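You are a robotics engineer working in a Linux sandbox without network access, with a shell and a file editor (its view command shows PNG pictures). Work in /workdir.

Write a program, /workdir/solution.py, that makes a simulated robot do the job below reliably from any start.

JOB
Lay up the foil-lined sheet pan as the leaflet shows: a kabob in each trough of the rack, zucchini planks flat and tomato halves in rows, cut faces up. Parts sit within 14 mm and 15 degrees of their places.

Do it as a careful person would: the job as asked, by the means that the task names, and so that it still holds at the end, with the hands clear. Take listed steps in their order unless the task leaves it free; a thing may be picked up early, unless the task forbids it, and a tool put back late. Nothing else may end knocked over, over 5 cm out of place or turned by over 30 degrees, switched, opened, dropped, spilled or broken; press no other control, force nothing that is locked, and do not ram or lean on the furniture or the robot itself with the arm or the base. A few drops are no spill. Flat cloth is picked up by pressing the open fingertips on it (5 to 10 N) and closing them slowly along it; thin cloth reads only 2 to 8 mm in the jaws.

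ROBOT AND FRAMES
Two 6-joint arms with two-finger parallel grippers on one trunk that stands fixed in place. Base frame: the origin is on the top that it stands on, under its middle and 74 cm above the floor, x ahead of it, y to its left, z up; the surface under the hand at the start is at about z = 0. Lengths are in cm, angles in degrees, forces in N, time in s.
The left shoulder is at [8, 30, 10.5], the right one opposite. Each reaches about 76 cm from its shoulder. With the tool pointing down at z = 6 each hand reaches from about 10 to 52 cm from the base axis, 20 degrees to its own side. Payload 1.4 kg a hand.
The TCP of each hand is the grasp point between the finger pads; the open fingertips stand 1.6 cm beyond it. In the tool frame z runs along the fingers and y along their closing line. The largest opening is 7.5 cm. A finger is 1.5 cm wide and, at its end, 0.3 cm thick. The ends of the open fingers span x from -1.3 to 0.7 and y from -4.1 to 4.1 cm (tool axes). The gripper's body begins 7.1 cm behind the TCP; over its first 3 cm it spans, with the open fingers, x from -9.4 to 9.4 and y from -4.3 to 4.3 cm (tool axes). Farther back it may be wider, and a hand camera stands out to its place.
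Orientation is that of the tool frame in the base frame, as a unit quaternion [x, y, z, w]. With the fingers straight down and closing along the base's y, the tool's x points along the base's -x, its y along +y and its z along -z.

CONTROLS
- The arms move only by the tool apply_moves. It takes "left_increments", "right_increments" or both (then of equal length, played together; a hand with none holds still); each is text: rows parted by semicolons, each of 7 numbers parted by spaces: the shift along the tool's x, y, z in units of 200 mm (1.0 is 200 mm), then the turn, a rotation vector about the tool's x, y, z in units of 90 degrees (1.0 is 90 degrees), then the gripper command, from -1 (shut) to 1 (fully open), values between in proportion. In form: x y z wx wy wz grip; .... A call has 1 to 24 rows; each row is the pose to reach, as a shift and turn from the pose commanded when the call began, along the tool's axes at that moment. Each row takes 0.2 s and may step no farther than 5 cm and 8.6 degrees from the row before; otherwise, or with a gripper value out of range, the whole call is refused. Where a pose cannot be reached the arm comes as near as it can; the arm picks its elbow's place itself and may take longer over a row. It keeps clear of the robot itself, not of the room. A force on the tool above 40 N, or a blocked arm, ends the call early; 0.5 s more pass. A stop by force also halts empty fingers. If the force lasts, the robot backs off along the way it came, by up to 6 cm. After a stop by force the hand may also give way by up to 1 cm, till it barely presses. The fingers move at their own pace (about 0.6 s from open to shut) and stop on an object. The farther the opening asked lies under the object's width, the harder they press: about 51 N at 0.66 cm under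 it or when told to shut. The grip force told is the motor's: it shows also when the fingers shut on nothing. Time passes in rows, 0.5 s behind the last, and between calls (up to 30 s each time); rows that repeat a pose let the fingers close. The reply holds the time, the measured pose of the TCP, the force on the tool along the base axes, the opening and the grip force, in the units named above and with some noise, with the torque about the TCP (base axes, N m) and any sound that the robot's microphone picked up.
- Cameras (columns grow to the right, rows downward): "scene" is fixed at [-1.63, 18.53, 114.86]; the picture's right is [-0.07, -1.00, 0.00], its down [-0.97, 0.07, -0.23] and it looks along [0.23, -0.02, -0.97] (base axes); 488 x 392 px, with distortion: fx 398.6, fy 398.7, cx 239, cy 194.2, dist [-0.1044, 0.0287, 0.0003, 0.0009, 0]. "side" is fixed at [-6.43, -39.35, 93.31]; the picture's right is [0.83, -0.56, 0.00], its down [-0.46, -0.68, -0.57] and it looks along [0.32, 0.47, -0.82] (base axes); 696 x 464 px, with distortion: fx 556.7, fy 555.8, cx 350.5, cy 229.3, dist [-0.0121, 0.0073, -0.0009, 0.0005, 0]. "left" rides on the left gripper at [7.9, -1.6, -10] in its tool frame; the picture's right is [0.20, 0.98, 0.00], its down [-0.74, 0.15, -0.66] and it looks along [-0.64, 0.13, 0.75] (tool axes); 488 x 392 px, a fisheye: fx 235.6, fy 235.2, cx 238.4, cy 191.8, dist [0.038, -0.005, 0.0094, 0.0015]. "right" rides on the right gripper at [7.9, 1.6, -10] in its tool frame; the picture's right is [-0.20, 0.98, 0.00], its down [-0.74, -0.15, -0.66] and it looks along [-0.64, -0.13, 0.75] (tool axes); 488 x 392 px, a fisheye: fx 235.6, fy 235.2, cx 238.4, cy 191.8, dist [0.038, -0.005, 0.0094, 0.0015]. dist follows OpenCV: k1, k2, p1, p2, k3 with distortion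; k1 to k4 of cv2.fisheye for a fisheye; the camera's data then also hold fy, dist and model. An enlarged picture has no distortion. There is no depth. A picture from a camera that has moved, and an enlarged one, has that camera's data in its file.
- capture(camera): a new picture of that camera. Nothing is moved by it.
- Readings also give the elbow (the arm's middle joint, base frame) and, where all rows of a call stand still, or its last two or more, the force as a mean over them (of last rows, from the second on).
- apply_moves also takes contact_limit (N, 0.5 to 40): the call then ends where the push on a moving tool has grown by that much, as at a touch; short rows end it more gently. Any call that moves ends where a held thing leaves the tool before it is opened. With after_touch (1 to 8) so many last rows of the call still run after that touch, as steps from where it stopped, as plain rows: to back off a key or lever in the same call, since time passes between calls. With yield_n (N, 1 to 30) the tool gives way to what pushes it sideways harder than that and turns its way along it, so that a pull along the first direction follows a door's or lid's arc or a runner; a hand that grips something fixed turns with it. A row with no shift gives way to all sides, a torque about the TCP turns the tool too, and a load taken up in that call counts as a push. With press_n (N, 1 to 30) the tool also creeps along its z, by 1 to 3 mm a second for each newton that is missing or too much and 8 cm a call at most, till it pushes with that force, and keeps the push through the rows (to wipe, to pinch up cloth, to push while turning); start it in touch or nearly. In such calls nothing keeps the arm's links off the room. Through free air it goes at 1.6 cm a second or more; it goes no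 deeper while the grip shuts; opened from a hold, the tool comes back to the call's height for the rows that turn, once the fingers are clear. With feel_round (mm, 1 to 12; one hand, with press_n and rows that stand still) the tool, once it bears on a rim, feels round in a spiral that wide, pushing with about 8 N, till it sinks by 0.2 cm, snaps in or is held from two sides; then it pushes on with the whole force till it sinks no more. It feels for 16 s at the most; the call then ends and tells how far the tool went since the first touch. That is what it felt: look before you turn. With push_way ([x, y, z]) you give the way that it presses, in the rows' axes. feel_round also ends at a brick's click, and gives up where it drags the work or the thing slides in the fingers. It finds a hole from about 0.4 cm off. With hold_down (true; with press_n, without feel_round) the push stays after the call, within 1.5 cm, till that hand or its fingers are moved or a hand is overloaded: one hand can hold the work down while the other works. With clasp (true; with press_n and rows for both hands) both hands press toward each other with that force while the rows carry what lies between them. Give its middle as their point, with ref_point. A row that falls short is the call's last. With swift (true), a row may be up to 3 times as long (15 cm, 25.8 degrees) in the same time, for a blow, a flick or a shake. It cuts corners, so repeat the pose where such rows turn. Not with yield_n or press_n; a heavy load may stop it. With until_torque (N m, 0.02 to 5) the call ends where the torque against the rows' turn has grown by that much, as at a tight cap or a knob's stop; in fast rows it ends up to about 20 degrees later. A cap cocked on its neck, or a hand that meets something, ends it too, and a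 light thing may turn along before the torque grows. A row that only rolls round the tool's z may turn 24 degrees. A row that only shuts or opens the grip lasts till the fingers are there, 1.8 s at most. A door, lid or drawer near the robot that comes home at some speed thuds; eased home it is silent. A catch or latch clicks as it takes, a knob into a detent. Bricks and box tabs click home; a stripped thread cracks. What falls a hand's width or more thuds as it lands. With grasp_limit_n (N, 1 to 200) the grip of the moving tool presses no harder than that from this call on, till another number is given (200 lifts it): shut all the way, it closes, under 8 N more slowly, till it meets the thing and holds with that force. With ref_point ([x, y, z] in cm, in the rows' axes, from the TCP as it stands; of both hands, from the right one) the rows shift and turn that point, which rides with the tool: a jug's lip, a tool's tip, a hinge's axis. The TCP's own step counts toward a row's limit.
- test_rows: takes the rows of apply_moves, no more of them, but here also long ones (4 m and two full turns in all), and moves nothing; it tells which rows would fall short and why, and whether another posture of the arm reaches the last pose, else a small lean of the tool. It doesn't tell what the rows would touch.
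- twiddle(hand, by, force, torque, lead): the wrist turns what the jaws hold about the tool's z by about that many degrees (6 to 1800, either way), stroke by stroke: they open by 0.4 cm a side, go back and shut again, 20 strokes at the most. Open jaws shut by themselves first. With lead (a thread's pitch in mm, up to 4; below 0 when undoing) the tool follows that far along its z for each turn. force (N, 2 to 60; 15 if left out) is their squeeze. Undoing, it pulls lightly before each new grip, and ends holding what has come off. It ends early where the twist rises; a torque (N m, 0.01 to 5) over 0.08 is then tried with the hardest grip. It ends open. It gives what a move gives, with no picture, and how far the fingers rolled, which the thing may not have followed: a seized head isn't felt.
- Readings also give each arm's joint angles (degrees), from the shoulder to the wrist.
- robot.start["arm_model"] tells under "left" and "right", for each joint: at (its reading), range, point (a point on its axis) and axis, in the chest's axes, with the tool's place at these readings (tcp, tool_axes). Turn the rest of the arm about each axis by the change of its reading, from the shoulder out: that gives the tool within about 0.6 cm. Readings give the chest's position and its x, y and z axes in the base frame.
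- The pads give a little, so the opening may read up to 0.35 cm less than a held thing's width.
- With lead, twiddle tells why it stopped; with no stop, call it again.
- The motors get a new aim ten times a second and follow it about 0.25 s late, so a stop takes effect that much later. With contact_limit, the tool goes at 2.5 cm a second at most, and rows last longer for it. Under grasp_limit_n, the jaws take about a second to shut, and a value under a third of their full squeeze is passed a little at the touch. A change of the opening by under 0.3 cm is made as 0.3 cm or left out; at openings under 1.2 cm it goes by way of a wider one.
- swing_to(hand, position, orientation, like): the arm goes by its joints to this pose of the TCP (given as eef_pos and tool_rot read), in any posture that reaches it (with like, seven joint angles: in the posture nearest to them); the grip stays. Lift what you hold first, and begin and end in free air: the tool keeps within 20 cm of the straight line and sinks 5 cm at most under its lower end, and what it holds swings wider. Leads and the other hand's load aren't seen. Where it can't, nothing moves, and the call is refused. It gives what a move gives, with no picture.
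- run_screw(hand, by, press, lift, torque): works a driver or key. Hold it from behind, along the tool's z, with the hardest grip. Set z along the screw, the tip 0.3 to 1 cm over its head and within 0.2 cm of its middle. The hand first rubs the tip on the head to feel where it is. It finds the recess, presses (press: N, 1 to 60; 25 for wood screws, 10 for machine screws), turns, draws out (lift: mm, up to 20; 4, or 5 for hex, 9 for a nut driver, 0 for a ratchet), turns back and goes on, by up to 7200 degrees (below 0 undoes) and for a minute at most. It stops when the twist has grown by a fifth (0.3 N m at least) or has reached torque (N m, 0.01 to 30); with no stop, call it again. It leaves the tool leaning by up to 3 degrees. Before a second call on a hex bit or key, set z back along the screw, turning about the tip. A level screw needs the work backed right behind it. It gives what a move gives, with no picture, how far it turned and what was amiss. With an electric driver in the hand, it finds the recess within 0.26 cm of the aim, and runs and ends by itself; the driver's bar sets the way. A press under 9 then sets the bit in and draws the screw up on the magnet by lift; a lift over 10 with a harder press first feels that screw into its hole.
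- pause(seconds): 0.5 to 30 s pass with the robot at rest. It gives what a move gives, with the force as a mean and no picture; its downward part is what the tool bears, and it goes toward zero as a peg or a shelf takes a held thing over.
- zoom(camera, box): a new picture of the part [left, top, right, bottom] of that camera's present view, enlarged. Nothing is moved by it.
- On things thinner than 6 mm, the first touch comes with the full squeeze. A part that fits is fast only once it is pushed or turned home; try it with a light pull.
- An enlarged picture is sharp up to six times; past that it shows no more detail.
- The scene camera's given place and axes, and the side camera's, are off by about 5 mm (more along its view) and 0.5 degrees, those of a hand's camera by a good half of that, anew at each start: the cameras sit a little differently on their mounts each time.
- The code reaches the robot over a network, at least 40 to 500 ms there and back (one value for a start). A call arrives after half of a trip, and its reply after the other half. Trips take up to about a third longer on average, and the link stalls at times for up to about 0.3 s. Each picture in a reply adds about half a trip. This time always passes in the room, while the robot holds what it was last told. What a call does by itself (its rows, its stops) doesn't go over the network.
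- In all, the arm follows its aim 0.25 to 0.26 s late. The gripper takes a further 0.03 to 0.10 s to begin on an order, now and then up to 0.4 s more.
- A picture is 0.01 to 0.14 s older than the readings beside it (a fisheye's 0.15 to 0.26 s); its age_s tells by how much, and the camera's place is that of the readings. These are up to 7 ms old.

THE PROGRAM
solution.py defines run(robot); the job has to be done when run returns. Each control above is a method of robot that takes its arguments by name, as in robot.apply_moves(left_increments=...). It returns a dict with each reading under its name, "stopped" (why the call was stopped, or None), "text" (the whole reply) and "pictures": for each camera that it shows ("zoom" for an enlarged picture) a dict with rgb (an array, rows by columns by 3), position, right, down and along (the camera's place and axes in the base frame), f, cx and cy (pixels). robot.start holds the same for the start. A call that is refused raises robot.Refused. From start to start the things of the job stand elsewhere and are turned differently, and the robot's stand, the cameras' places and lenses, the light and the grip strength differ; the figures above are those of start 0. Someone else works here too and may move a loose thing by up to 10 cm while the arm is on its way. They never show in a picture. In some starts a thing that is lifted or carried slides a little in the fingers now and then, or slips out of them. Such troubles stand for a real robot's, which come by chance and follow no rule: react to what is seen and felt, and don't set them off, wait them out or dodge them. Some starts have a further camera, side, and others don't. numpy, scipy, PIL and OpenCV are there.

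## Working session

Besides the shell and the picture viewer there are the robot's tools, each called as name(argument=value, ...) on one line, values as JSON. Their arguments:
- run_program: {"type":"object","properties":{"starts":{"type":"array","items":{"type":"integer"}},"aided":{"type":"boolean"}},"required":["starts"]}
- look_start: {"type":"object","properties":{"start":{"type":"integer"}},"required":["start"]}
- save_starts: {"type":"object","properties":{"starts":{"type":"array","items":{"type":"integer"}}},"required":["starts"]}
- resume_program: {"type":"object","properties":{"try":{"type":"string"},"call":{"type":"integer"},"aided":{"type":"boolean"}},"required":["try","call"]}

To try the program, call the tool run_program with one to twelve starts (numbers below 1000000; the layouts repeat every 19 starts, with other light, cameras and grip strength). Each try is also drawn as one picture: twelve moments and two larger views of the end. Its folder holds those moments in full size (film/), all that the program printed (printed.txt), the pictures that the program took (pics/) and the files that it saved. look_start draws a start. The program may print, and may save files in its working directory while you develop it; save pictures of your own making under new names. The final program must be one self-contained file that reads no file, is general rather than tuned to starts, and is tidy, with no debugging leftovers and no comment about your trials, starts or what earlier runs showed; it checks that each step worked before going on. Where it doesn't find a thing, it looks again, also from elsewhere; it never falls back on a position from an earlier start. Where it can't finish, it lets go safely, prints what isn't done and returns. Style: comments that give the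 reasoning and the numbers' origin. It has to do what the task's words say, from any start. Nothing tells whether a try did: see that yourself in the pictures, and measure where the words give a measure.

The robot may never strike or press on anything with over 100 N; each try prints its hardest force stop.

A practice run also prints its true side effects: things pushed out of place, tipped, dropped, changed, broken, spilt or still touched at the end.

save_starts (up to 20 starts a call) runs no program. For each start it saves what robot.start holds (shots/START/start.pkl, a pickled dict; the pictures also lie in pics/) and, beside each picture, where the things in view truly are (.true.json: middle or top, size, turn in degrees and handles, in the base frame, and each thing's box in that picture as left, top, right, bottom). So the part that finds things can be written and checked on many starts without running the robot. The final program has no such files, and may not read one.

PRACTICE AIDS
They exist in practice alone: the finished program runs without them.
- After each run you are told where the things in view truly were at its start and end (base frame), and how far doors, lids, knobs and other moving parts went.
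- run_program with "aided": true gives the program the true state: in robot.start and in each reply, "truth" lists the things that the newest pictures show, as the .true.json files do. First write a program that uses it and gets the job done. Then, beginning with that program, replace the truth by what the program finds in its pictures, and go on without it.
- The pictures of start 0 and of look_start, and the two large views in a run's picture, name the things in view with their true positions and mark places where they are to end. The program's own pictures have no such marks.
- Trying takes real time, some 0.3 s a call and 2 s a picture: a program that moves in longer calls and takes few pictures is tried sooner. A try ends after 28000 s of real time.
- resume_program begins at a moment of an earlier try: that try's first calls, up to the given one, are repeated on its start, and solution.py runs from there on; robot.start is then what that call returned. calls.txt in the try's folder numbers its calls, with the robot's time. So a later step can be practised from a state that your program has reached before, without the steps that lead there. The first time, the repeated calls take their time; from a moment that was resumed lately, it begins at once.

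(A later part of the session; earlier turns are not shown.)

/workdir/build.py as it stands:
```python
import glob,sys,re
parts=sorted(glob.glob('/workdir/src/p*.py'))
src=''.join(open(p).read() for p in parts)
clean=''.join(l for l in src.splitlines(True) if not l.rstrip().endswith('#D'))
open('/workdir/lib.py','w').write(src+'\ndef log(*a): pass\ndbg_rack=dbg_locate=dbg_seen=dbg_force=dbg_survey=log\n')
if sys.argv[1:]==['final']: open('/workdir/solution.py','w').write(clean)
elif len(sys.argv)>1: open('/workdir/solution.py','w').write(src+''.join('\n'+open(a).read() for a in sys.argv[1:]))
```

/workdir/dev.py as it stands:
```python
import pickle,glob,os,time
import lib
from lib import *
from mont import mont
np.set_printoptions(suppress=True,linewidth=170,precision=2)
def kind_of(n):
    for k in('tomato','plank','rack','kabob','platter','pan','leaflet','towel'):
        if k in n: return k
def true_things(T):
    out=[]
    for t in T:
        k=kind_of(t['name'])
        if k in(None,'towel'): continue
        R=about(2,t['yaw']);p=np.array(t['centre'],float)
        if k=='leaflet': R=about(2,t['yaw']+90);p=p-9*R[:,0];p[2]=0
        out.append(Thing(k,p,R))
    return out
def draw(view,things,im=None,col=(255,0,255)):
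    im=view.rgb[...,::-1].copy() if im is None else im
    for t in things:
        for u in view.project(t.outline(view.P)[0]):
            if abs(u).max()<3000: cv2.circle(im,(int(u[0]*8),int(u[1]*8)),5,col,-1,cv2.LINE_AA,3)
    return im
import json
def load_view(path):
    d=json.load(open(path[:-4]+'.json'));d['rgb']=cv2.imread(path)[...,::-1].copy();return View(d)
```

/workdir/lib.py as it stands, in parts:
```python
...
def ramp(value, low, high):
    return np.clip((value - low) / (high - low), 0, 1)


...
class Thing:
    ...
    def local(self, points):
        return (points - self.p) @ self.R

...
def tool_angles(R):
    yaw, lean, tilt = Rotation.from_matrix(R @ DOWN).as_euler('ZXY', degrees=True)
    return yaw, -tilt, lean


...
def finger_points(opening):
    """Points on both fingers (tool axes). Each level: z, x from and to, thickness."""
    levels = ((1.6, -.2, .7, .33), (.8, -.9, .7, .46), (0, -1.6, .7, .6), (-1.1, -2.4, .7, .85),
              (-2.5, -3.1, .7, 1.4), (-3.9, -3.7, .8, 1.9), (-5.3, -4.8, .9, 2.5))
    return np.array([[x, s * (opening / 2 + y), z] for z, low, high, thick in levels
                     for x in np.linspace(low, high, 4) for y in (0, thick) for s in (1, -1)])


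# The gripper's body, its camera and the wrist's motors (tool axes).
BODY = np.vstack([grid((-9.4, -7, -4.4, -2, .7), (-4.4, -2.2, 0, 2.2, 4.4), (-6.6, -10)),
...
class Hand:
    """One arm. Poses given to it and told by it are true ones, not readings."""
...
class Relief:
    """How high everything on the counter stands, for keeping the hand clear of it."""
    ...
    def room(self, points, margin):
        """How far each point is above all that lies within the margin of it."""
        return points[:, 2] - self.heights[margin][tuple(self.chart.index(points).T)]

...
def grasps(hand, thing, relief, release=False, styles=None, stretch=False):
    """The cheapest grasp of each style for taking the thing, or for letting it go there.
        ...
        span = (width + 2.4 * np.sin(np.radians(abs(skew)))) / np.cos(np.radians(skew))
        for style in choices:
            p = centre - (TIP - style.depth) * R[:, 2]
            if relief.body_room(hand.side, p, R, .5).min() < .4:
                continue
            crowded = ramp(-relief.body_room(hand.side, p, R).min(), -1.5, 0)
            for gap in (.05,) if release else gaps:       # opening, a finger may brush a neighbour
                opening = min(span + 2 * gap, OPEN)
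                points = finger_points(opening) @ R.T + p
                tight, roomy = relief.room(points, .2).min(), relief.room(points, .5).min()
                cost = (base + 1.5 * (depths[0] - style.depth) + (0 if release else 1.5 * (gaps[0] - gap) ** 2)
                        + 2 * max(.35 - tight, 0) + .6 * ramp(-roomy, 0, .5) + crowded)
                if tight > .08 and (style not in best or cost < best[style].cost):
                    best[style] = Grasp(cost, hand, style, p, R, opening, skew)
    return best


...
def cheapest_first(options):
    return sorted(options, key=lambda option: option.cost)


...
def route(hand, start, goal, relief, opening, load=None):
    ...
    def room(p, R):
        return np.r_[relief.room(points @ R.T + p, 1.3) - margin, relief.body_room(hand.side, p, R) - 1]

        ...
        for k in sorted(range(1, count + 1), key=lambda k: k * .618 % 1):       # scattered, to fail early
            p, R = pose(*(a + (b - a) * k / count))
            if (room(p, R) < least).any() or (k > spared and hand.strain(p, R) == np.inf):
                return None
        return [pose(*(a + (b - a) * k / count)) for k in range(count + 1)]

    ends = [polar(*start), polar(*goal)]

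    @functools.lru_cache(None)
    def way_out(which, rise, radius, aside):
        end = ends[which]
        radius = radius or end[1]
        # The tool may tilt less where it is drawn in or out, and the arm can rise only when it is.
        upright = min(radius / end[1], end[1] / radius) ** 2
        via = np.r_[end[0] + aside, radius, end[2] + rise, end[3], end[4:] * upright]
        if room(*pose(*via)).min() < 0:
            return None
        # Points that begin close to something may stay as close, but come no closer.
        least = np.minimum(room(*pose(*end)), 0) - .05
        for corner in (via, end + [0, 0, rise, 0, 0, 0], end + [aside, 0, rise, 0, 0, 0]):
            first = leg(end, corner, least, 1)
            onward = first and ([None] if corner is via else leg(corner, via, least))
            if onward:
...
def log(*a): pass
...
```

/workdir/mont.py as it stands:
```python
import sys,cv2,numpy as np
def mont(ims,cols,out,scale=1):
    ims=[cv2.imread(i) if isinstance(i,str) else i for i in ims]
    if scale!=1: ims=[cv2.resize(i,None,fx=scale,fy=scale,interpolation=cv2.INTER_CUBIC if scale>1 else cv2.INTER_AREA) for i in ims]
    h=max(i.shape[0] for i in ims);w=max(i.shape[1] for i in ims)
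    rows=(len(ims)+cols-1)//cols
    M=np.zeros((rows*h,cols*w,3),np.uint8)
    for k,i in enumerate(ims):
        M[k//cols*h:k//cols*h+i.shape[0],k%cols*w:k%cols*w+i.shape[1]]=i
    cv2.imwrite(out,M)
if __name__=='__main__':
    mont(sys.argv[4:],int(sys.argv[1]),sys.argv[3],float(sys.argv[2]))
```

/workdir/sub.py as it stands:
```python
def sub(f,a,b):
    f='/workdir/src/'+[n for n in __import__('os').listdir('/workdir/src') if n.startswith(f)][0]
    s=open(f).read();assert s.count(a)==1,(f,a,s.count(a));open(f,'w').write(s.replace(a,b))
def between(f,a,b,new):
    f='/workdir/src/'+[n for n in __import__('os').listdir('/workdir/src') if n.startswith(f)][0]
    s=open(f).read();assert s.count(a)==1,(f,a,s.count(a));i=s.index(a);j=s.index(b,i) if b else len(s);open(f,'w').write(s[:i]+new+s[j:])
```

```bash
cd /workdir && for g in g5 g6 g7 g8 g10 g11 g12; do echo "== $g"; for r in runs/*/solution.py; do cmp -s $r $g.py && echo $r; done; sed -n '4,40p' $g.py | grep -v "def \|^    T=\|dt=" | cut -c1-190; done
```

```text
== g5
        return robot.apply_moves(right_increments='; '.join(['0 0 0 0 0 0 %.5f'%(2*w/7.5-1)]*rows),**k)
    dent=0
    for pre,w,n in PLAN:
        res=[]
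        for rep in range(n):
            j(7.5,grasp_limit_n=200);a=j(pre-dent)
            r=j(w-dent);r1=robot.pause(seconds=.6);r2=j(w-dent,4)
            t=s(r)
            for q,p in ((r1,r),(r2,r1)):
                t+='>'+s(q) if q['stopped'] or abs(q['right_gripper_force']-p['right_gripper_force'])>1 or abs(q['right_grip_width']-p['right_grip_width'])>.03 else '>'
            res.append(t.rstrip('>'))
            if r2['right_gripper_force']<.6 and w<4.58:
                dent+=.47;res.append('DENT')
                if dent>1: break
        print(pre,w,*res,file=out,flush=True)
        if dent>1: break
    j(7.5)
== g6
        return robot.apply_moves(right_increments='; '.join(['0 0 0 0 0 0 %.5f'%(2*w/7.5-1)]*rows),**k)
    for seq,n,k in PLAN:
        res=[]
        for rep in range(n):
            j(7.5,grasp_limit_n=200);a=j(6.6);t=[]
            for w in seq:
                r=j(w,**k);q=robot.pause(seconds=.5)
                t.append(s(r)+('>'+s(q) if abs(q['right_gripper_force']-r['right_gripper_force'])>1 or abs(q['right_grip_width']-r['right_grip_width'])>.03 else ''))
            r=j(w,4)
            res.append(','.join(t)+('>>'+s(r) if r['stopped'] or abs(q['right_gripper_force']-r['right_gripper_force'])>1 or abs(q['right_grip_width']-r['right_grip_width'])>.03 else ''))
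        print(seq,k,*res,file=out,flush=True)
    j(7.5)
== g7
        return robot.apply_moves(right_increments='; '.join(['0 0 0 0 0 0 %.5f'%(2*w/7.5-1)]*rows),**k)
    dent=0
    for seq,n,k in PLAN:
        res=[]
        for rep in range(n):
            a=j(7.5,grasp_limit_n=200);t=[]
            for w in seq:
                b=a;a=j(w-dent,**(k if w==seq[-1] else {}));t.append(s(a))
            t=','.join(t)+'(%.1f)'%(a['time_s']-b['time_s'])
            for i in range(4):
                b=a;a=robot.pause(seconds=.5) if i!=2 else j(w-dent,4)
                if differ(b,a): t+='>%d:'%i+s(a)
            res.append(t)
            if a['right_gripper_force']<.6 and a['right_grip_width']<4.58-dent:
                dent+=.47;res.append('DENT')
                if dent>1: break
        print(seq,k,*res,file=out,flush=True)
        if dent>1: break
    j(7.5)
== g8
        return robot.apply_moves(right_increments='; '.join(['0 %.5f 0 0 0 0 %.5f'%(dy/20,2*w/7.5-1)]*rows),**k)
    dent=0;y=0;res=[];j(6.6,grasp_limit_n=200)
    for rep in range(N):
        j(7.5);y2=random.uniform(-.2,.2);j(6.6,dy=y2-y);y=y2
        t=[]
        for w in (5.1,4.78):
            a=j(w-dent);t.append(s(a))
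        for i in range(2):
            if F(a)>2: break
            w=W(a)+dent-.21;a=j(w-dent);t.append(s(a))
        t=','.join(t)
        for i in range(3):
            b=a;a=robot.pause(seconds=1) if i!=1 else j(w-dent,4)
            if differ(b,a): t+='>%d:'%i+s(a)
        res.append(t)
        if (F(a)<.6 and W(a)<4.6-dent) or W(a)<4.25-dent:
            dent+=.47;res.append('DENT%d'%rep)
            if dent>1: break
    print(collections.Counter(res).most_common(),file=out);print(*res,file=out)
    j(7.5)
== g10
runs/075_start1271/solution.py
        return robot.apply_moves(right_increments='; '.join(['%.5f %.5f %.5f 0 0 0 %.5f'%(*[x/20 for x in d],2*w/7.5-1)]*rows),grasp_limit_n=200,**k)
    j(6.6,2,(0,0,-4))
        print(' '.join('%.2f>%.2f'%(w,W(j(w))) for w in ws),file=out,flush=True)
    for x in (4.7,4.74,4.78,4.82,4.86,4.9,4.94):
        seq(7.5,6.6,5.1,x,x-.2,x-.45)
    for d in (.12,.16,.2,.24,.28,.32):
        seq(7.5,6.6,5.1,4.78,4.78-d)
    for x in (4.4,4.44,4.48,4.52,4.56,4.6):
        seq(7.5,6.6,x)
    for x in (4.4,4.44,4.48,4.52,4.56,4.6):
        seq(7.5,6.6,5.1,x)
    for x in (6.5,6.54,6.58,6.62,6.66,6.7):
        seq(7.5,x,5.1,4.78,4.58)
    seq(7.5,0,7.5,6.6,5.1,4.78,4.58)
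    seq(7.5,7.5,7.5,6.6,5.1,4.78,4.58)
== g11
runs/076_start1271/solution.py
        return robot.apply_moves(right_increments='; '.join(['%.5f %.5f %.5f 0 0 0 %.5f'%(*[x/20 for x in d],2*w/7.5-1)]*rows),grasp_limit_n=200,**k)
        return '%d/%.1f'%(round(100*W(r)),F(r))+('!' if r['stopped'] else '')+'(%.1f)'%dt
    for rep in range(100):
        a=j(6.6);t=[s(a)]
        if W(a)>6.575: break
        for w in (5.1,4.78):
            a=j(w);t.append(s(a))
        a=j(W(a)-.21);t.append(s(a))
        if F(a)<1.2 or a['stopped'] or W(a)<4.42:
            t.append('ODD')
            for i in range(2): a=robot.pause(seconds=.5);t.append(s(a))
        print(rep,*t,file=out,flush=True)
        if F(a)<.7 and W(a)<4.6: break
    j(6.6);j(6.6,2,(0,0,-4))
    for _ in range(3):
        print(' '.join('%.2f>%s'%(w,s(j(w))) for w in (0,6.6,5.1,4.78,4.58)),file=out,flush=True)
== g12
runs/077_start1271/solution.py
        return robot.apply_moves(right_increments='; '.join(['%.5f %.5f %.5f 0 0 0 %.5f'%(*[x/20 for x in d],2*w/7.5-1)]*rows),grasp_limit_n=200,**k)
        return '%d/%.1f'%(round(100*W(r)),F(r))+('!' if r['stopped'] else '')+'(%.1f)'%dt
    y=0
    for name,seq,n in (('new',(5.13,4.83),220),('old',(5.1,4.78),220)):
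        for rep in range(n):
            s(j(random.uniform(5.6,7.2)));y2=random.uniform(-.15,.15);t=[s(j(6.6,d=(0,y2-y,0)))];y=y2
            for w in seq:
                a=j(w);t.append(s(a))
            a=j(W(a)-.21);t.append(s(a))
            if F(a)<1.2 or a['stopped'] or W(a)<4.42:
                t.append('ODD')
                for i in range(2): a=robot.pause(seconds=.5);t.append(s(a))
            print(name,rep,*t,file=out,flush=True)
            if F(a)<.7 and W(a)<4.56: j(7.5);return
    j(7.5)
```

```bash
cd /workdir && cat runs/075_start1271/log.txt; echo; grep -c new runs/077_start1271/log.txt; grep new runs/077_start1271/log.txt | head -12;  grep ODD runs/077_start1271/log.txt | tail -8; for r in runs/02[1-9]_* runs/03[0-4]_*; do [ $(wc -l < $r/solution.py) -lt 60 ] && echo $r $(wc -c < $r/log.txt); done
```

```text
7.50>7.45 6.60>6.55 5.10>5.04 4.70>4.64 4.50>4.64 4.25>4.25
7.50>7.45 6.60>6.55 5.10>5.04 4.74>4.75 4.54>4.46 4.29>4.46
7.50>7.45 6.60>6.55 5.10>5.04 4.78>4.75 4.58>4.75 4.33>4.36
7.50>7.45 6.60>6.55 5.10>5.04 4.82>4.75 4.62>4.75 4.37>4.36
7.50>7.45 6.60>6.55 5.10>5.04 4.86>4.75 4.66>4.75 4.41>4.46
7.50>7.45 6.60>6.55 5.10>5.04 4.90>5.04 4.70>4.64 4.45>4.36
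7.50>7.45 6.60>6.55 5.10>5.04 4.94>5.04 4.74>4.75 4.49>4.46
7.50>7.45 6.60>6.55 5.10>5.04 4.78>4.75 4.66>4.75
7.50>7.45 6.60>6.55 5.10>5.04 4.78>4.75 4.62>4.75
7.50>7.45 6.60>6.55 5.10>5.04 4.78>4.75 4.58>4.75
7.50>7.45 6.60>6.55 5.10>5.04 4.78>4.75 4.54>4.46
7.50>7.45 6.60>6.55 5.10>5.04 4.78>4.75 4.50>4.46
7.50>7.45 6.60>6.55 5.10>5.04 4.78>4.75 4.46>4.46
7.50>7.45 6.60>6.55 4.40>4.36
7.50>7.45 6.60>6.55 4.44>4.46
7.50>7.45 6.60>6.55 4.48>4.46
7.50>7.45 6.60>6.55 4.52>4.54
7.50>7.45 6.60>6.55 4.56>4.54
7.50>7.45 6.60>6.55 4.60>4.54
7.50>7.45 6.60>6.55 5.10>5.04 4.40>4.36
7.50>7.45 6.60>6.55 5.10>5.04 4.44>4.46
7.50>7.45 6.60>6.55 5.10>5.04 4.48>4.46
7.50>7.45 6.60>6.55 5.10>5.04 4.52>4.54
7.50>7.45 6.60>6.55 5.10>5.04 4.56>4.54
7.50>7.45 6.60>6.55 5.10>5.04 4.60>4.54
7.50>7.45 6.50>6.44 5.10>5.04 4.78>4.75 4.58>4.75
7.50>7.45 6.54>6.55 5.10>5.04 4.78>4.75 4.58>4.75
7.50>7.45 6.58>6.55 5.10>5.04 4.78>4.75 4.58>4.75
7.50>7.45 6.62>6.66 5.10>5.04 4.78>4.75 4.58>4.75
7.50>7.45 6.66>6.66 5.10>5.04 4.78>4.75 4.58>4.75
7.50>7.45 6.70>6.66 5.10>5.04 4.78>4.75 4.58>4.75
7.50>7.45 0.00>0.00 7.50>7.49 6.60>6.59 5.10>5.11 4.78>4.79 4.58>4.50
7.50>7.49 7.50>7.49 7.50>7.49 6.60>6.59 5.10>5.11 4.78>4.79 4.58>4.50

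220
new 0 655/0.0(1.2) 515/0.1(1.2) 486/0.1(1.5) 461/2.3(1.0)
new 1 659/0.0(1.0) 508/0.1(1.2) 479/0.1(1.0) 454/2.6(1.5)
new 2 666/0.0(1.0) 515/0.0(1.2) 486/0.1(1.5) 457/2.0(1.6)
new 3 659/0.0(1.5) 508/0.0(1.2) 479/0.3(1.0) 454/3.0(1.0)
new 4 662/0.0(1.0) 515/0.1(1.2) 482/0.1(1.0) 457/2.3(1.5)
new 5 659/0.1(1.2) 518/0.1(1.0) 486/0.0(1.0) 461/1.6(1.5)
new 6 659/0.1(1.6) 511/0.1(1.2) 479/0.0(1.0) 454/2.1(1.0)
new 7 662/0.1(1.0) 515/0.0(1.2) 482/0.1(1.5) 457/2.0(1.6)
new 8 659/0.0(1.0) 518/0.1(1.2) 490/0.1(1.0) 461/1.0(1.0) ODD 461/1.1(1.3) 461/1.4(1.3)
new 9 670/0.1(1.0) 511/0.1(1.2) 479/0.0(1.5) 454/1.9(1.6)
new 10 662/0.1(1.0) 515/0.1(1.2) 482/0.1(1.0) 457/0.9(1.0) ODD 457/1.5(1.3) 457/1.7(1.3)
new 11 677/0.1(1.0) 518/0.0(1.3) 486/0.0(1.5) 461/1.3(1.0)
old 100 662/0.1(1.0) 511/0.0(1.2) 472/0.0(1.0) 446/2.9!(1.1) ODD 450/3.5(1.3) 450/3.3(1.3)
old 102 662/0.2(1.6) 511/0.0(1.2) 472/0.0(1.0) 446/2.6!(1.2) ODD 450/3.3(1.3) 450/2.9(1.3)
old 104 662/0.0(1.2) 511/0.1(1.2) 472/0.0(1.6) 450/3.7!(1.2) ODD 450/2.9(1.3) 450/2.9(1.3)
old 106 662/0.1(1.5) 511/0.0(1.2) 472/0.1(1.5) 450/3.3!(1.2) ODD 450/2.8(1.3) 450/3.2(1.3)
old 116 662/0.0(1.5) 511/0.1(1.2) 482/0.0(1.5) 454/0.5(1.6) ODD 454/0.9(1.3) 454/1.0(1.3)
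old 118 659/0.1(1.0) 508/0.1(1.2) 479/0.0(1.5) 450/1.0(1.5) ODD 450/1.3(1.3) 450/1.6(1.3)
old 119 670/0.0(1.1) 511/0.1(1.2) 479/0.0(1.0) 454/0.5(1.0) ODD 454/0.8(1.3) 454/1.0(1.3)
old 120 673/0.0(1.0) 511/0.0(1.2) 482/0.1(1.0) 454/0.3(1.0) ODD 454/0.6(1.3) 454/0.1(1.3)
runs/021_start3 2006
runs/022_start3 1268
runs/023_start3 1261
runs/024_start3 496
runs/025_start3 661
runs/026_start3 613
runs/028_start2 1073
runs/029_start2 876
runs/030_start2 910
runs/031_start2 1012
runs/032_start2 2576
```

```bash
cd /workdir && python3 - <<'E'
import cv2,numpy as np
d='runs/081_start2010/'
ims=[cv2.resize(cv2.imread(d+n+'.jpg'),None,fx=1.3,fy=1.3) for n in ('477_seen','491_seen','451_seen','495_loc')]
cv2.imwrite('m.png',np.vstack([np.hstack(ims[:2]),np.hstack(ims[2:])]))
E
for r in 028_start2 029_start2 030_start2 031_start2 022_start3 023_start3; do echo == $r; cut -c1-330 runs/$r/log.txt; done
```

```text
== 028_start2
4.55 {'grasp_limit_n': 2} 449/9>452/0! 449/0 441/0 441/0 441/0 449/0 441/0 441/0 441/0 441/0 441/0 452/0 449/0 441/0 441/0 441/0 441/0 441/0 441/0 441/0
4.5 {'grasp_limit_n': 2} 441/0 441/0 441/0 441/0 441/0 441/0 441/0 441/0 449/0 449/0 452/0 441/0 449/0 449/0 449/0 441/0 441/0 441/0 441/0 441/0 449/0 449/0 441/0 441/0 449/0 441/0 441/0 441/0 441/0 441/0
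4.45 {'grasp_limit_n': 2} 441/0 441/0 441/0 449/0 441/0 449/0 441/0 441/0 449/0 441/0 441/0 441/0 441/0 452/0 441/0 449/0 441/0 441/0 441/0 441/0 449/0 441/0 441/0 449/0 441/0 441/0 441/0 441/0 441/0 441/0
4.4 {'grasp_limit_n': 2} 441/0 449/0 449/0 449/0 441/0 441/0 449/0 437/0 437/0 437/0 437/0 437/0 449/0 449/0 421/1 441/0 441/0 441/0 421/1 441/0 441/0 441/0 441/0 421/0 441/0 441/0 441/0 441/0 441/0 441/0
4.3 {'grasp_limit_n': 2} 413/2 413/1 421/0 413/1 421/0 421/1 413/1 413/2 413/2 413/3 421/0 413/2 413/1 413/2 421/1 413/2 421/1 421/0 413/1 413/2
4.2 {'grasp_limit_n': 2} 421/1 421/1 413/1 413/2 413/1 421/0 413/2 413/1 413/2 421/1>421/0! 413/1 413/2 413/2 413/2 413/2 413/2 421/1>421/1! 413/2 413/1 413/1
== 029_start2
6.6 4.55 437/7.3! 445/5.3! 449/4.6! 449/4.1! 449/4.0! 449/3.8! 449/4.0! 449/4.2! 445/4.3!>449/4.6 452/0.3! DENT 398/5.2! 410/1.9 398/5.4! 410/2.1 398/4.8! 410/1.9
6.6 4.5 406/2.5 386/8.5! 394/5.5! 406/3.2 394/4.1! 394/5.3! 406/2.8 394/5.1! 406/2.9 394/5.4! 406/2.0 394/4.8! 406/3.0 394/4.8! 406/2.3 394/5.5!
5.3 4.55 398/5.0! 410/2.1 398/4.6 410/1.7 394/4.8>398/4.5 410/1.7! 394/5.0! 398/4.5! 410/1.2 398/4.5 410/2.0! 394/4.8!
5.3 4.5 394/5.2! 406/2.6 394/5.6! 406/2.9 394/5.8! 406/3.0 394/4.6! 406/2.5 394/5.3! 406/2.4 394/4.9! 406/2.4
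6.6 4.45 402/3.4 382/9.6! 382/9.3! 382/9.5! 382/9.2! 382/9.6! 382/9.1! 382/9.2! 382/9.3! 382/9.5! 382/9.4! 382/9.8!
6.6 4.4 398/3.9 394/5.0! 398/4.1 394/4.7! 398/3.7 394/4.4 382/10.6! 398/4.7>398/3.4 394/5.4! 398/4.7 394/5.2 382/10.4!
6.6 4.35 378/40.0>394/0.0>394/0.1! DENT 347/3.7 343/3.8 339/5.6! 339/5.7! 347/3.9 343/4.3 343/0.0! DENT
== 030_start2
(5.2, 4.88, 4.56) {} 519,488,460/2>452>>452! 519,491,460 519,491,460 519,491,460 519,491,460 519,491,460 519,491,460 519,491,460 519,491,460 519,491,460 519,491,460 519,491,460 519,491,460 519,491,460 519,491,460 519,491,460 519,491,460 519,491,460 519,491,460 519,491,460
(5.2, 4.88, 4.56) {'grasp_limit_n': 2} 499>511,491,449 499,472,460 511,480,441 499,472,433>460 511,472>468,437>>464 526,488,445 526,495,456 507,495,437 526,488,449 526,468>499,437 526,468>491,456 526,488,449 526,468>499,460 507,480,437 526,488,449 507,468,441 499,468,456 526,488,449 526,488,449 526,488,449
(5.1, 4.85, 4.6) {} 507,480,449 507,480,449 507,480,449 507,480,449 507,480,449 507,480,449 507,480,449 507,480,449 507,480,449 507,480,449 507,480,449 507,480,449
(5.3, 4.93, 4.56) {} 526,488,456 526,488,456 526,488,456 526,488,456 526,488,456 526,488,456 526,488,456 526,488,456 526,488,456 526,488,456 526,488,456 526,488,456
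== 031_start2
(5.1, 4.79, 4.58) {} 507,480,452/3!(1.1) 511,480,456/2!(1.3) 507,476,452/3(1.3) 511,480,456/3(1.1) 507,476,441/6(1.2) 511,480,456/3(1.5) 507,476,452/3(1.2) 511,480,456/3(1.6) 507,476,452/3(1.2) 511,480,456/3(1.6) 507,476,452/4(1.2) 511,480,456/3(1.6) 507,476,452/4(1.2) 511,480,456/3(1.6) 507,476,452/4(1.2)>1:452/4 511,480,456/3(
(5.05, 4.74, 4.53) {} 507,476,452/4!(1.3) 499,472,441/7(1.2) 511,480,456/4(1.0) 499,472/1,449/4!(1.1) 511,472/1,449/4(1.2) 511,472,449/4!(1.2) 511,472,449/5(1.2) 511,472/1,449/4(1.2) 511,456/3,441/5!(1.1) 499,472/1,441/8(1.3) 511,480,456/3!(1.2) 499,472,437/8(1.4) 507,480,452/3!(1.3) 499,472/1,449/3(1.0)
(5.1, 4.79, 4.58) {'grasp_limit_n': 2} 511,480,460/2(1.8) 511,480,449/4(1.1) 507,480,534!(1.5)>0:441/6 511,480,449/4(1.6) 507,480/1,441/6(1.5) 511,480,464(1.6) 511,480,449(1.6) DENT 460,433/1,410(1.8) DENT 417,386,359/5(1.2) 417,390,359/4(1.8) 417,390,371/1!(1.6) 417,386,359(1.1) DENT
== 022_start3
shift 5.70>3.31/45.0!>3.31/44.0 t1.7 5.70>3.53/9.8!>3.53/9.0 t1.7 5.70>3.31/44.8!>3.31/45.4 t1.4 5.70>3.31/44.8!>3.31/45.0 t1.4 5.66>3.57/5.8>3.57/6.2 t1.4 5.66>3.57/5.8>3.57/6.2 t1.3 5.66>3.57/5.8>3.57/6.1 t1.4
shift2 5.66>3.57/6.2>3.57/5.3 t1.6 5.66>3.57/4.6>3.57/5.2 t1.1 5.66>3.34/43.9!>3.34/44.8 t1.9 5.70>3.38/45.5>3.34/44.3 t1.1 5.66>3.57/5.8>3.57/6.1 t1.6 5.66>3.57/5.5>3.57/5.5 t1.6 5.66>3.57/5.6>3.57/5.6 t1.1
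3.4 5.66>3.31/47.9!>3.31/48.2 t1.8 5.70>3.46/10.2>3.46/10.6 t1.5 5.66>3.46/11.4>3.46/11.3 t1.3 5.66>3.46/10.6>3.46/10.3 t1.2 5.66>3.50/7.5>3.50/8.2 t1.3 5.70>3.31/47.5!>3.31/47.7 t1.5 5.70>3.46/10.5>3.46/11.9 t1.5
lim12 5.66>3.31/43.8>3.31/43.6 t2.2 5.70>3.50/9.6!>3.50/10.2 t2.7 5.66>3.50/24.2>3.31/42.7 t2.0 5.74>3.50/7.3!>3.50/7.5 t2.5 5.70>3.34/44.4>3.31/44.6 t2.3 5.66>3.50/9.0>3.31/43.5 t2.1 5.70>3.31/43.3!>3.31/43.4 t2.5
lim6 5.59>3.50/7.3!>3.50/7.1 t2.6 5.70>3.57/4.0>3.57/4.1 t2.3 5.59>3.57/4.9>3.57/5.1 t2.1 5.55>3.50/7.5!>3.50/7.8 t2.5 5.70>3.57/3.9>3.57/4.1 t2.3 5.59>3.50/7.7!>3.50/7.5 t2.6 5.70>3.57/4.2>3.57/3.8 t2.3
lim30 5.59>3.46/11.3>3.46/11.0 t1.8 5.66>3.46/10.9>3.46/11.4 t2.1 5.70>3.46/10.9>3.46/11.1 t1.9 5.70>3.46/11.5>3.50/8.3 t1.8 5.70>3.34/48.8>3.27/47.3 t1.9 5.70>3.46/11.6>3.46/11.0 t1.6 5.66>3.46/11.7>3.46/11.6 t2.1
== 023_start3
4.6 4.60/2.0!>4.60/1.6>4.60/1.4 4.48/4.7!>4.48/3.6>4.48/3.9 4.60/0.6!>4.60/0.1>4.60/0.1 4.60/0.1>4.60/0.1>4.60/0.0 4.60/0.0>4.60/0.1>4.60/0.1 4.60/0.0>4.60/0.0>4.60/0.0 4.60/0.1>4.60/0.1>4.60/0.1 4.60/0.1>4.60/0.1>4.60/0.0
4.5 4.48/0.1>4.48/0.1>4.48/0.0 4.48/0.0>4.48/0.1>4.48/0.1 4.48/0.1>4.48/0.0>4.48/0.1 4.48/0.0>4.48/0.0>4.48/0.0 4.48/0.1>4.48/0.0>4.48/0.0 4.48/0.1>4.48/0.2>4.48/0.0 4.48/0.1>4.48/0.0>4.48/0.1 4.48/0.1>4.48/0.0>4.48/0.1 4.48/0.0>4.48/0.1>4.48/0.0 4.48/0.1>4.48/0.1>4.48/0.0 4.48/0.0>4.48/0.0>4.48/0.1 4.48/0.0>4.48/0.0>4.48/0.0 4.
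4.4 4.41/0.1>4.41/0.1>4.41/0.0 4.41/0.1>4.41/0.0>4.41/0.0 4.41/0.1>4.41/0.1>4.41/0.0 4.41/0.1>4.41/0.1>4.41/0.0 4.41/0.0>4.41/0.0>4.41/0.0 4.41/0.1>4.41/0.1>4.41/0.1 4.41/0.0>4.41/0.0>4.41/0.0 4.41/0.0>4.41/0.0>4.41/0.1 4.41/0.0>4.41/0.1>4.41/0.1 4.41/0.1>4.41/0.1>4.41/0.1 4.41/0.0>4.41/0.0>4.41/0.1 4.41/0.0>4.41/0.1>4.41/0.2
4.3 4.29/0.4>4.29/0.3>4.29/0.3 4.29/0.8>4.29/0.3>4.29/0.5 4.29/0.3>4.29/0.1>4.29/0.4 4.29/0.3>4.29/0.2>4.29/0.6 4.29/0.5>4.29/0.4>4.29/0.5 4.29/0.1>4.29/0.3>4.29/0.6
```

View /workdir/m.png

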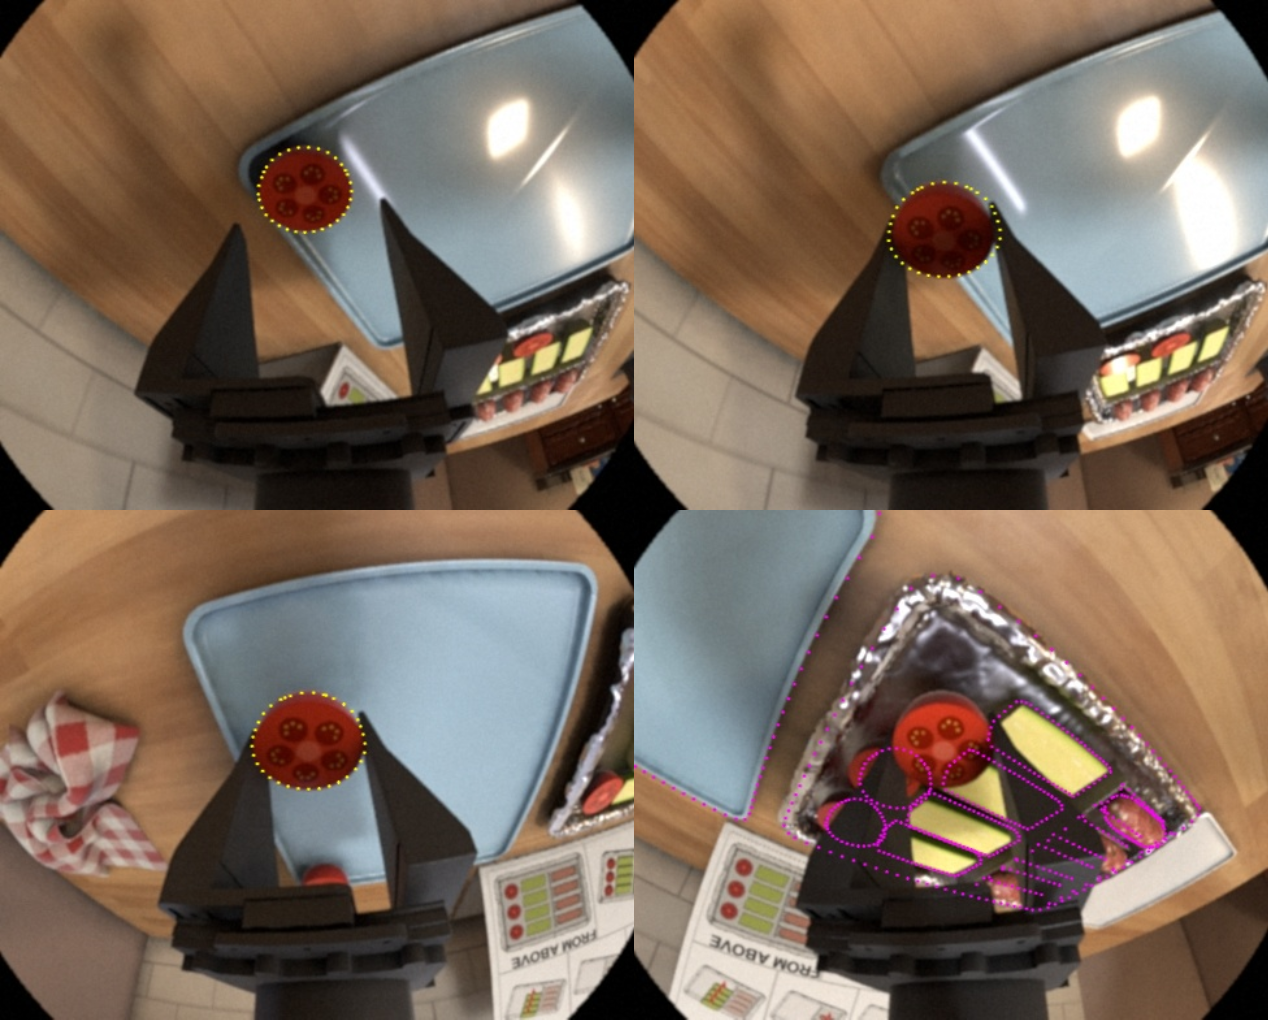

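```bash
cd /workdir && grep -n "TRAYS =" -B3 -A3 src/p1*.py; grep -n "tomato" src/p1*.py; cat > g13.py <<'E'
import random,collections
def run(robot):
    out=open('log.txt','w');random.seed(2)
    def j(w,rows=1,d=(0,0,0),**k):
        return robot.apply_moves(right_increments='; '.join(['%.5f %.5f %.5f 0 0 0 %.5f'%(*[x/20 for x in d],2*w/7.5-1)]*rows),grasp_limit_n=200,**k)
    def W(r): return r['right_grip_width']
    def F(r): return r['right_gripper_force']
    T=[robot.start['time_s']]
    def s(r):
        dt=r['time_s']-T[0];T[0]=r['time_s']
        return '%d/%.1f'%(round(100*W(r)),F(r))+('!' if r['stopped'] else '')+'(%.1f)'%dt
    print(s(robot.start),robot.start['right_wrist_force'],robot.start['right_eef_pos'],file=out)
    for rep in range(120):
        t=[]
        if rep: s(j(random.uniform(5.6,7.2)));t=[s(j(6.6))]
        for w in (5.12,4.82):
            a=j(w);t.append(s(a))
        a=j(W(a)-.21);t.append(s(a))
        if F(a)<1.2 or a['stopped'] or W(a)<4.42:
            t.append('ODD')
            for i in range(2): a=robot.pause(seconds=.5);t.append(s(a))
        print(rep,*t,a['right_wrist_force'],a['right_eef_pos'],file=out,flush=True)
        if F(a)<.5 and W(a)<4.56: break
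    j(7.5)
E
cp g13.py solution.py
```

```text
47-                       grid(np.linspace(-5.5, 5.5, 21), ROWS, [-.6])]),
48-}
49-# Half sizes, heights of floor and rim, and from how far inside the edge to how far the wall slopes.
50:TRAYS = {'platter': (11.5, 14.5, .4, 1.2, (.7, 1.6)), 'pan': (12.3, 17.2, .4, 2.4, (1.2, 2.))}
51-
52-# A finger's two edges as its hand's camera sees them, from the tip up, with the jaws wide open
53-# (tool axes; traced in that camera's picture).
17:    'tomato': np.vstack([ring(r, 1.15 - d) for d, r in ((0, 2.4), (.7, 2.35), (1.4, 2.), (2., 1.5), (2.3, 1.))]),
31:COLOUR = {'tomato': 'red', 'kabob': 'red', 'plank': 'green', 'face': 'flesh',
33:FOOD = ('kabob', 'plank', 'tomato')
42:    'tomato': HULL['tomato'][48:],
```

resume_program(try="081_start2010", call=482)

```text
start 2010: the program ran to its end; ended at 865 s after 13 calls; force stops 0; side effects: pan tomato broken; picture: runs/082_start2010/film.png
truly, at the start (base frame, cm): foil-lined sheet pan middle [37.8, -1.9, 1.2], turned 1.0 degrees; kabob rack middle [32.2, 28.5, 1.7], turned 1.0 degrees; shaped beef kabob middle [46.3, 37.0, 1.9], turned 3.0 degrees; zucchini plank middle [8.6, -12.2, 0.9], turned 35.0 degrees; shaped beef kabob middle [45.8, 31.6, 1.9], turned -1.0 degrees; zucchini plank middle [31.2, -25.2, 1.3], turned -3.0 degrees; shaped beef kabob middle [46.5, 22.6, 1.9], turned -86.0 degrees; zucchini plank middle [61.6, -32.1, 0.9], turned -104.0 degrees; shaped beef kabob middle [59.2, 34.3, 1.5], turned -79.0 degrees; zucchini plank middle [49.3, -28.4, 1.3], turned -95.0 degrees; tomato half middle [30.9, -39.5, 1.6], turned -90.0 degrees; tomato half middle [40.0, -37.7, 1.6], turned 113.0 degrees; tomato half middle [50.9, -42.0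, 1.6], turned -63.0 degrees; meat platter middle [39.0, 28.7, 0.6], turned -89.0 degrees; vegetable platter middle [39.4, -33.5, 0.6], turned -90.0 degrees; checked tea towel middle [35.6, -64.0, 1.8], its own corners [[32.6, -56.0, 0.1], [26.8, -61.8, 1.8], [42.5, -74.5, 0.1], [49.5, -59.7, 0.1]], 33% lying open
truly, at the end (base frame, cm): foil-lined sheet pan middle [37.8, -1.9, 1.2], turned 1.0 degrees; kabob rack middle [37.6, 6.5, 1.7], turned -90.0 degrees; shaped beef kabob middle [35.0, 6.4, 2.9], turned -90.0 degrees; zucchini plank middle [30.5, -5.8, 1.3], turned 92.0 degrees; shaped beef kabob middle [39.9, 6.4, 2.9], turned -90.0 degrees; zucchini plank middle [40.3, -5.7, 1.3], turned 91.0 degrees; shaped beef kabob middle [44.7, 6.4, 2.9], turned 90.0 degrees; zucchini plank middle [35.3, -5.8, 1.3], turned 91.0 degrees; shaped beef kabob middle [30.4, 6.4, 2.9], turned 90.0 degrees; zucchini plank middle [45.2, -6.0, 1.3], turned -89.0 degrees; tomato half middle [38.0, -13.8, 1.6], turned -30.0 degrees; tomato half middle [44.4, -13.9, 1.6], turned 161.0 degrees; tomato half middle [51.3, -42.1, 1.6], turned -63.0 degrees; vegetable platter middle [39.4, -33.5, 0.6], turned -90.0 degrees; checked tea towel middle [35.6, -64.0, 1.8], its own corners [[32.6, -56.0, 0.1], [26.8, -61.8, 1.8], [42.5, -74.5, 0.1], [49.5, -59.7, 0.1]], 33% lying open; leaflet middle [66.3, -3.0, 13.3], turned -89.0 degrees
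```

```bash
cd /workdir; cat runs/082_start2010/log.txt; cat > t3.py <<'E'
from dev import *
REC=pickle.load(open('runs/081_start2010/rec.pkl','rb'))
n,things,towel,hs=[r for r in REC if r[0]==471][0]
things=[Thing(*t) for t in things]
class FR: start=pickle.load(open('shots/17/start.pkl','rb'))
h=Hand(FR,'right');h.causes=hs[1][0]
tom=[t for t in things if t.kind=='tomato' and t.p[0]>50][0]
pl=[t for t in things if t.kind=='platter' and t.p[1]<0][0]
rel=Relief([t for t in things if t is not tom],towel)
g=cheapest_first(grasps(h,tom,rel).values())[0]
print(g,tool_angles(g.R),tom.p,tom.R,pl.p,pl.yaw)
P=finger_points(g.opening)@g.R.T+g.p
print(np.c_[pl.local(P[:16]),P[:16,2],rel.room(P[:16],.2)])
E
python3 build.py; python3 t3.py
```

```text
659/0.1(0.0) [-3.2, 0.6, 3.3] [50.87, -42.18, 2.78]
0 508/0.1(1.1) 479/0.9(1.3) 459/0.1(1.5) ODD 459/0.2(1.1) 459/0.1(1.1) [-1.4, 1.1, 2.7] [51.16, -42.27, 2.73]
1 654/0.1(1.0) 512/0.0(1.0) 482/0.0(1.4) 452/0.2(0.8) ODD 452/0.1(1.1) 452/0.1(1.1) [0.8, -0.5, 4.2] [51.2, -42.28, 2.74]
Grasp(cost=np.float64(0.0), hand=<lib.Hand object at 0x7f673db47cb0>, style=Style(tilt=0, lean=0, along=0, across=0, depth=1.2), p=array([ 51.23, -42.19,   2.81]), R=array([[-0.31, -0.95,  0.  ],
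       [-0.95,  0.31,  0.  ],
       [ 0.  ,  0.  , -1.  ]]), opening=np.float64(6.6), skew=0) (np.float64(72.0), np.float64(-0.0), np.float64(0.0)) [ 51.25 -42.28   1.61] [[ 1.    0.   -0.06]
 [-0.    1.    0.  ]
 [ 0.06  0.    1.  ]] [ 39.36 -34.12   0.6 ] 89.89700678960901
[[ -6.84  -8.81   0.61   1.21   0.81]
 [ -8.87 -15.09   0.61   1.21   1.21]
 [ -6.74  -8.49   0.61   1.21   0.81]
 [ -8.97 -15.4    0.61   1.21   1.21]
 [ -7.12  -8.71   0.61   1.21   0.81]
 [ -9.15 -15.     0.61   1.21   1.21]
 [ -7.02  -8.4    0.61   1.21   0.81]
 [ -9.25 -15.31   0.61   1.21   1.21]
 [ -7.41  -8.62   0.61   1.21   0.81]
 [ -9.44 -14.9    0.61   1.21   1.21]
 [ -7.31  -8.31   0.61   1.21   0.81]
 [ -9.54 -15.22   0.61   1.21   1.21]
 [ -7.69  -8.53   0.61   1.21   0.81]
 [ -9.72 -14.81   0.61   1.21   1.21]
 [ -7.59  -8.22   0.61   1.21   0.81]
 [ -9.82 -15.12   0.61   1.21   1.21]]
```

```bash
cd /workdir; python3 - <<'E'
import re,collections
for f in ('runs/077_start1271/log.txt','runs/076_start1271/log.txt','runs/074_start1271/log.txt'):
    c=collections.defaultdict(list)
    try: L=open(f).readlines()
    except: continue
    for l in L:
        m=[(int(a),float(b)) for a,b in re.findall(r'(\d{3})/([\d.]+)',l)]
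        m=[x for x in m if 466<x[0]<497]
        if m: c[m[0][0]].append(m[0][1])
    print(f,{k:(len(v),sorted(v)[-3:]) for k,v in sorted(c.items())})
E
cat > e14.py <<'E'
from sub import *
sub('p4','''# The gripper's body, its camera and''','''@functools.lru_cache(None)
def finger_sweep(opening, width):
    """The same all the way as they close from the opening to the width."""
    return np.vstack([finger_points(gap) for gap in np.linspace(width, opening, 3)])


# The gripper's body, its camera and''')
sub('p5','''                points = finger_points(opening) @ R.T + p
                tight, roomy''','''                points = finger_sweep(opening, width) @ R.T + p
                tight, roomy''')
sub('p5','.6 * ramp(-roomy, 0, .5)','.6 * ramp(-roomy, -.3, .3)')
E
python3 e14.py; python3 build.py; python3 t3.py | head -5; grep -n "MOVE tomato" -A8 runs/070_start1271/log.txt | cut -c1-200
```

```text
runs/077_start1271/log.txt {472: (48, [0.3, 0.4, 0.6]), 475: (10, [0.1, 0.1, 0.1]), 479: (130, [0.3, 0.4, 0.6]), 482: (79, [0.4, 0.4, 0.4]), 486: (71, [0.2, 0.4, 0.5]), 490: (3, [0.0, 0.1, 0.1])}
runs/076_start1271/log.txt {475: (5, [0.2, 0.5, 0.8]), 479: (2, [0.0, 0.0])}
runs/074_start1271/log.txt {475: (1, [0.3]), 479: (159, [0.4, 0.5, 0.5])}
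Grasp(cost=np.float64(0.5328792314711053), hand=<lib.Hand object at 0x7ff871933e00>, style=Style(tilt=0, lean=0, along=0, across=0, depth=0.9), p=array([ 51.23, -42.19,   3.11]), R=array([[-0.31, -0.95,  0.  ],
       [-0.95,  0.31,  0.  ],
       [ 0.  ,  0.  , -1.  ]]), opening=np.float64(6.6), skew=0) (np.float64(72.0), np.float64(-0.0), np.float64(0.0)) [ 51.25 -42.28   1.61] [[ 1.    0.   -0.06]
 [-0.    1.    0.  ]
 [ 0.06  0.    1.  ]] [ 39.36 -34.12   0.6 ] 89.89700678960901
168: 779 389 MOVE tomato [ 39.28 -48.59   1.15] 0.02 -> [ 32.28 -16.75   1.55] right [0.  0.  0.  0.  1.2] lean 0.0 skew 0 6.6 0.0 0.0
169- 800 394   locate right m [ 0.05 -0.04  0.02  0.33  0.06 -0.63] score 35.44 sd 0.21
170- 800 394   seen tomato [ 39.27 -48.61   1.16] m [-0.01 -0.02  0.01 -0.07 -0.03  0.19] support 0.91
171- 804 396   at [-0.12 -0.   -0.04] F [0.0, 0.5, 0.4]
172- 808 399   at [-0.02 -0.01  0.02] F [0.6, -1.2, 0.4]
173- 811 402 shut 4.46 4.8
174- 813 404   seen tomato [ 0.19 -0.21  1.2 ] m [-0.09  0.01  0.06 -0.45  1.45 -0.04] support 0.85
175- 820 407   pan check [array([ 0.1, -0. ,  0. ])]
176- 820 408   seen tomato [ 0.08 -0.21  1.3 ] m [-0.14 -0.01  0.1  -0.64  2.57  0.06] support 0.61
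--
204: 913 463 MOVE tomato [ -2.84 -17.63   1.15] 0.06 -> [ 25.79 -16.23   1.55] left [10.   0.   0.   0.   1.2] lean 0.0 skew 0 6.6 0.31 0.11
205- 950 468   wide [-0.37 -0.22  0.65  0.07  0.78 -0.17] 24.64 against 18.5
206- 950 468   locate left m [-0.3  -0.25  0.52 -0.28  0.46 -0.07] score 18.5 sd 0.29
207- 950 468   seen tomato [ -2.88 -17.63   1.19] m [-0.04 -0.    0.04 -0.26 -0.19  0.15] support 0.91
208- 954 470   at [-0.03  0.1  -0.15] F [-0.7, -2.3, 0.9]
209- 957 472   at [-0.04 -0.09  0.04] F [-0.5, -0.7, 0.7]
210- 961 475 shut 4.54 2.2
211- 963 477   seen tomato [ 0.04 -0.09  1.38] m [ 0.06 -0.04  0.04  0.48 -0.4  -0.11] support 0.85
212- 973 480   pan check [array([0., 0., 0.])]
--
248:1138 550 MOVE tomato [ 50.87 -32.34   1.15] 0.1 -> [ 19.31 -15.71   1.55] right [0.  0.  0.  0.  1.2] lean 0.0 skew 0 6.6 0.0 0.0
249-1150 554   wide [ 0.86 -0.16 -0.04  0.11  0.58 -0.12] 34.25 against 17.87
250-1150 554   locate right m [ 0.86 -0.16 -0.04  0.11  0.58 -0.12] score 34.25 sd 0.64
251-1150 554   seen tomato [ 50.87 -32.34   1.15] m [-0.   -0.    0.    0.08 -0.1  -0.13] support 0.92
252-1156 558   at [ 0.04  0.04 -0.03] F [0.2, -0.4, -0.5]
253-1160 561   at [ 0.05 -0.04  0.08] F [-1.7, 0.7, -1.0]
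254-1167 566   STOPPED stopped in row 1 (right hand): the held thing left the tool; the commanded pose is now the measured one _width: 4.07 | right_gripper_force: 4.0 | right_joint angles: [-6.5, 48.9
255-1167 566 shut 4.07 4.0
256-1169 568   seen tomato [ 0.17 -0.22  1.12] m [-0.17 -0.    0.03 -0.52  2.91 -0.01] support 0.68
```

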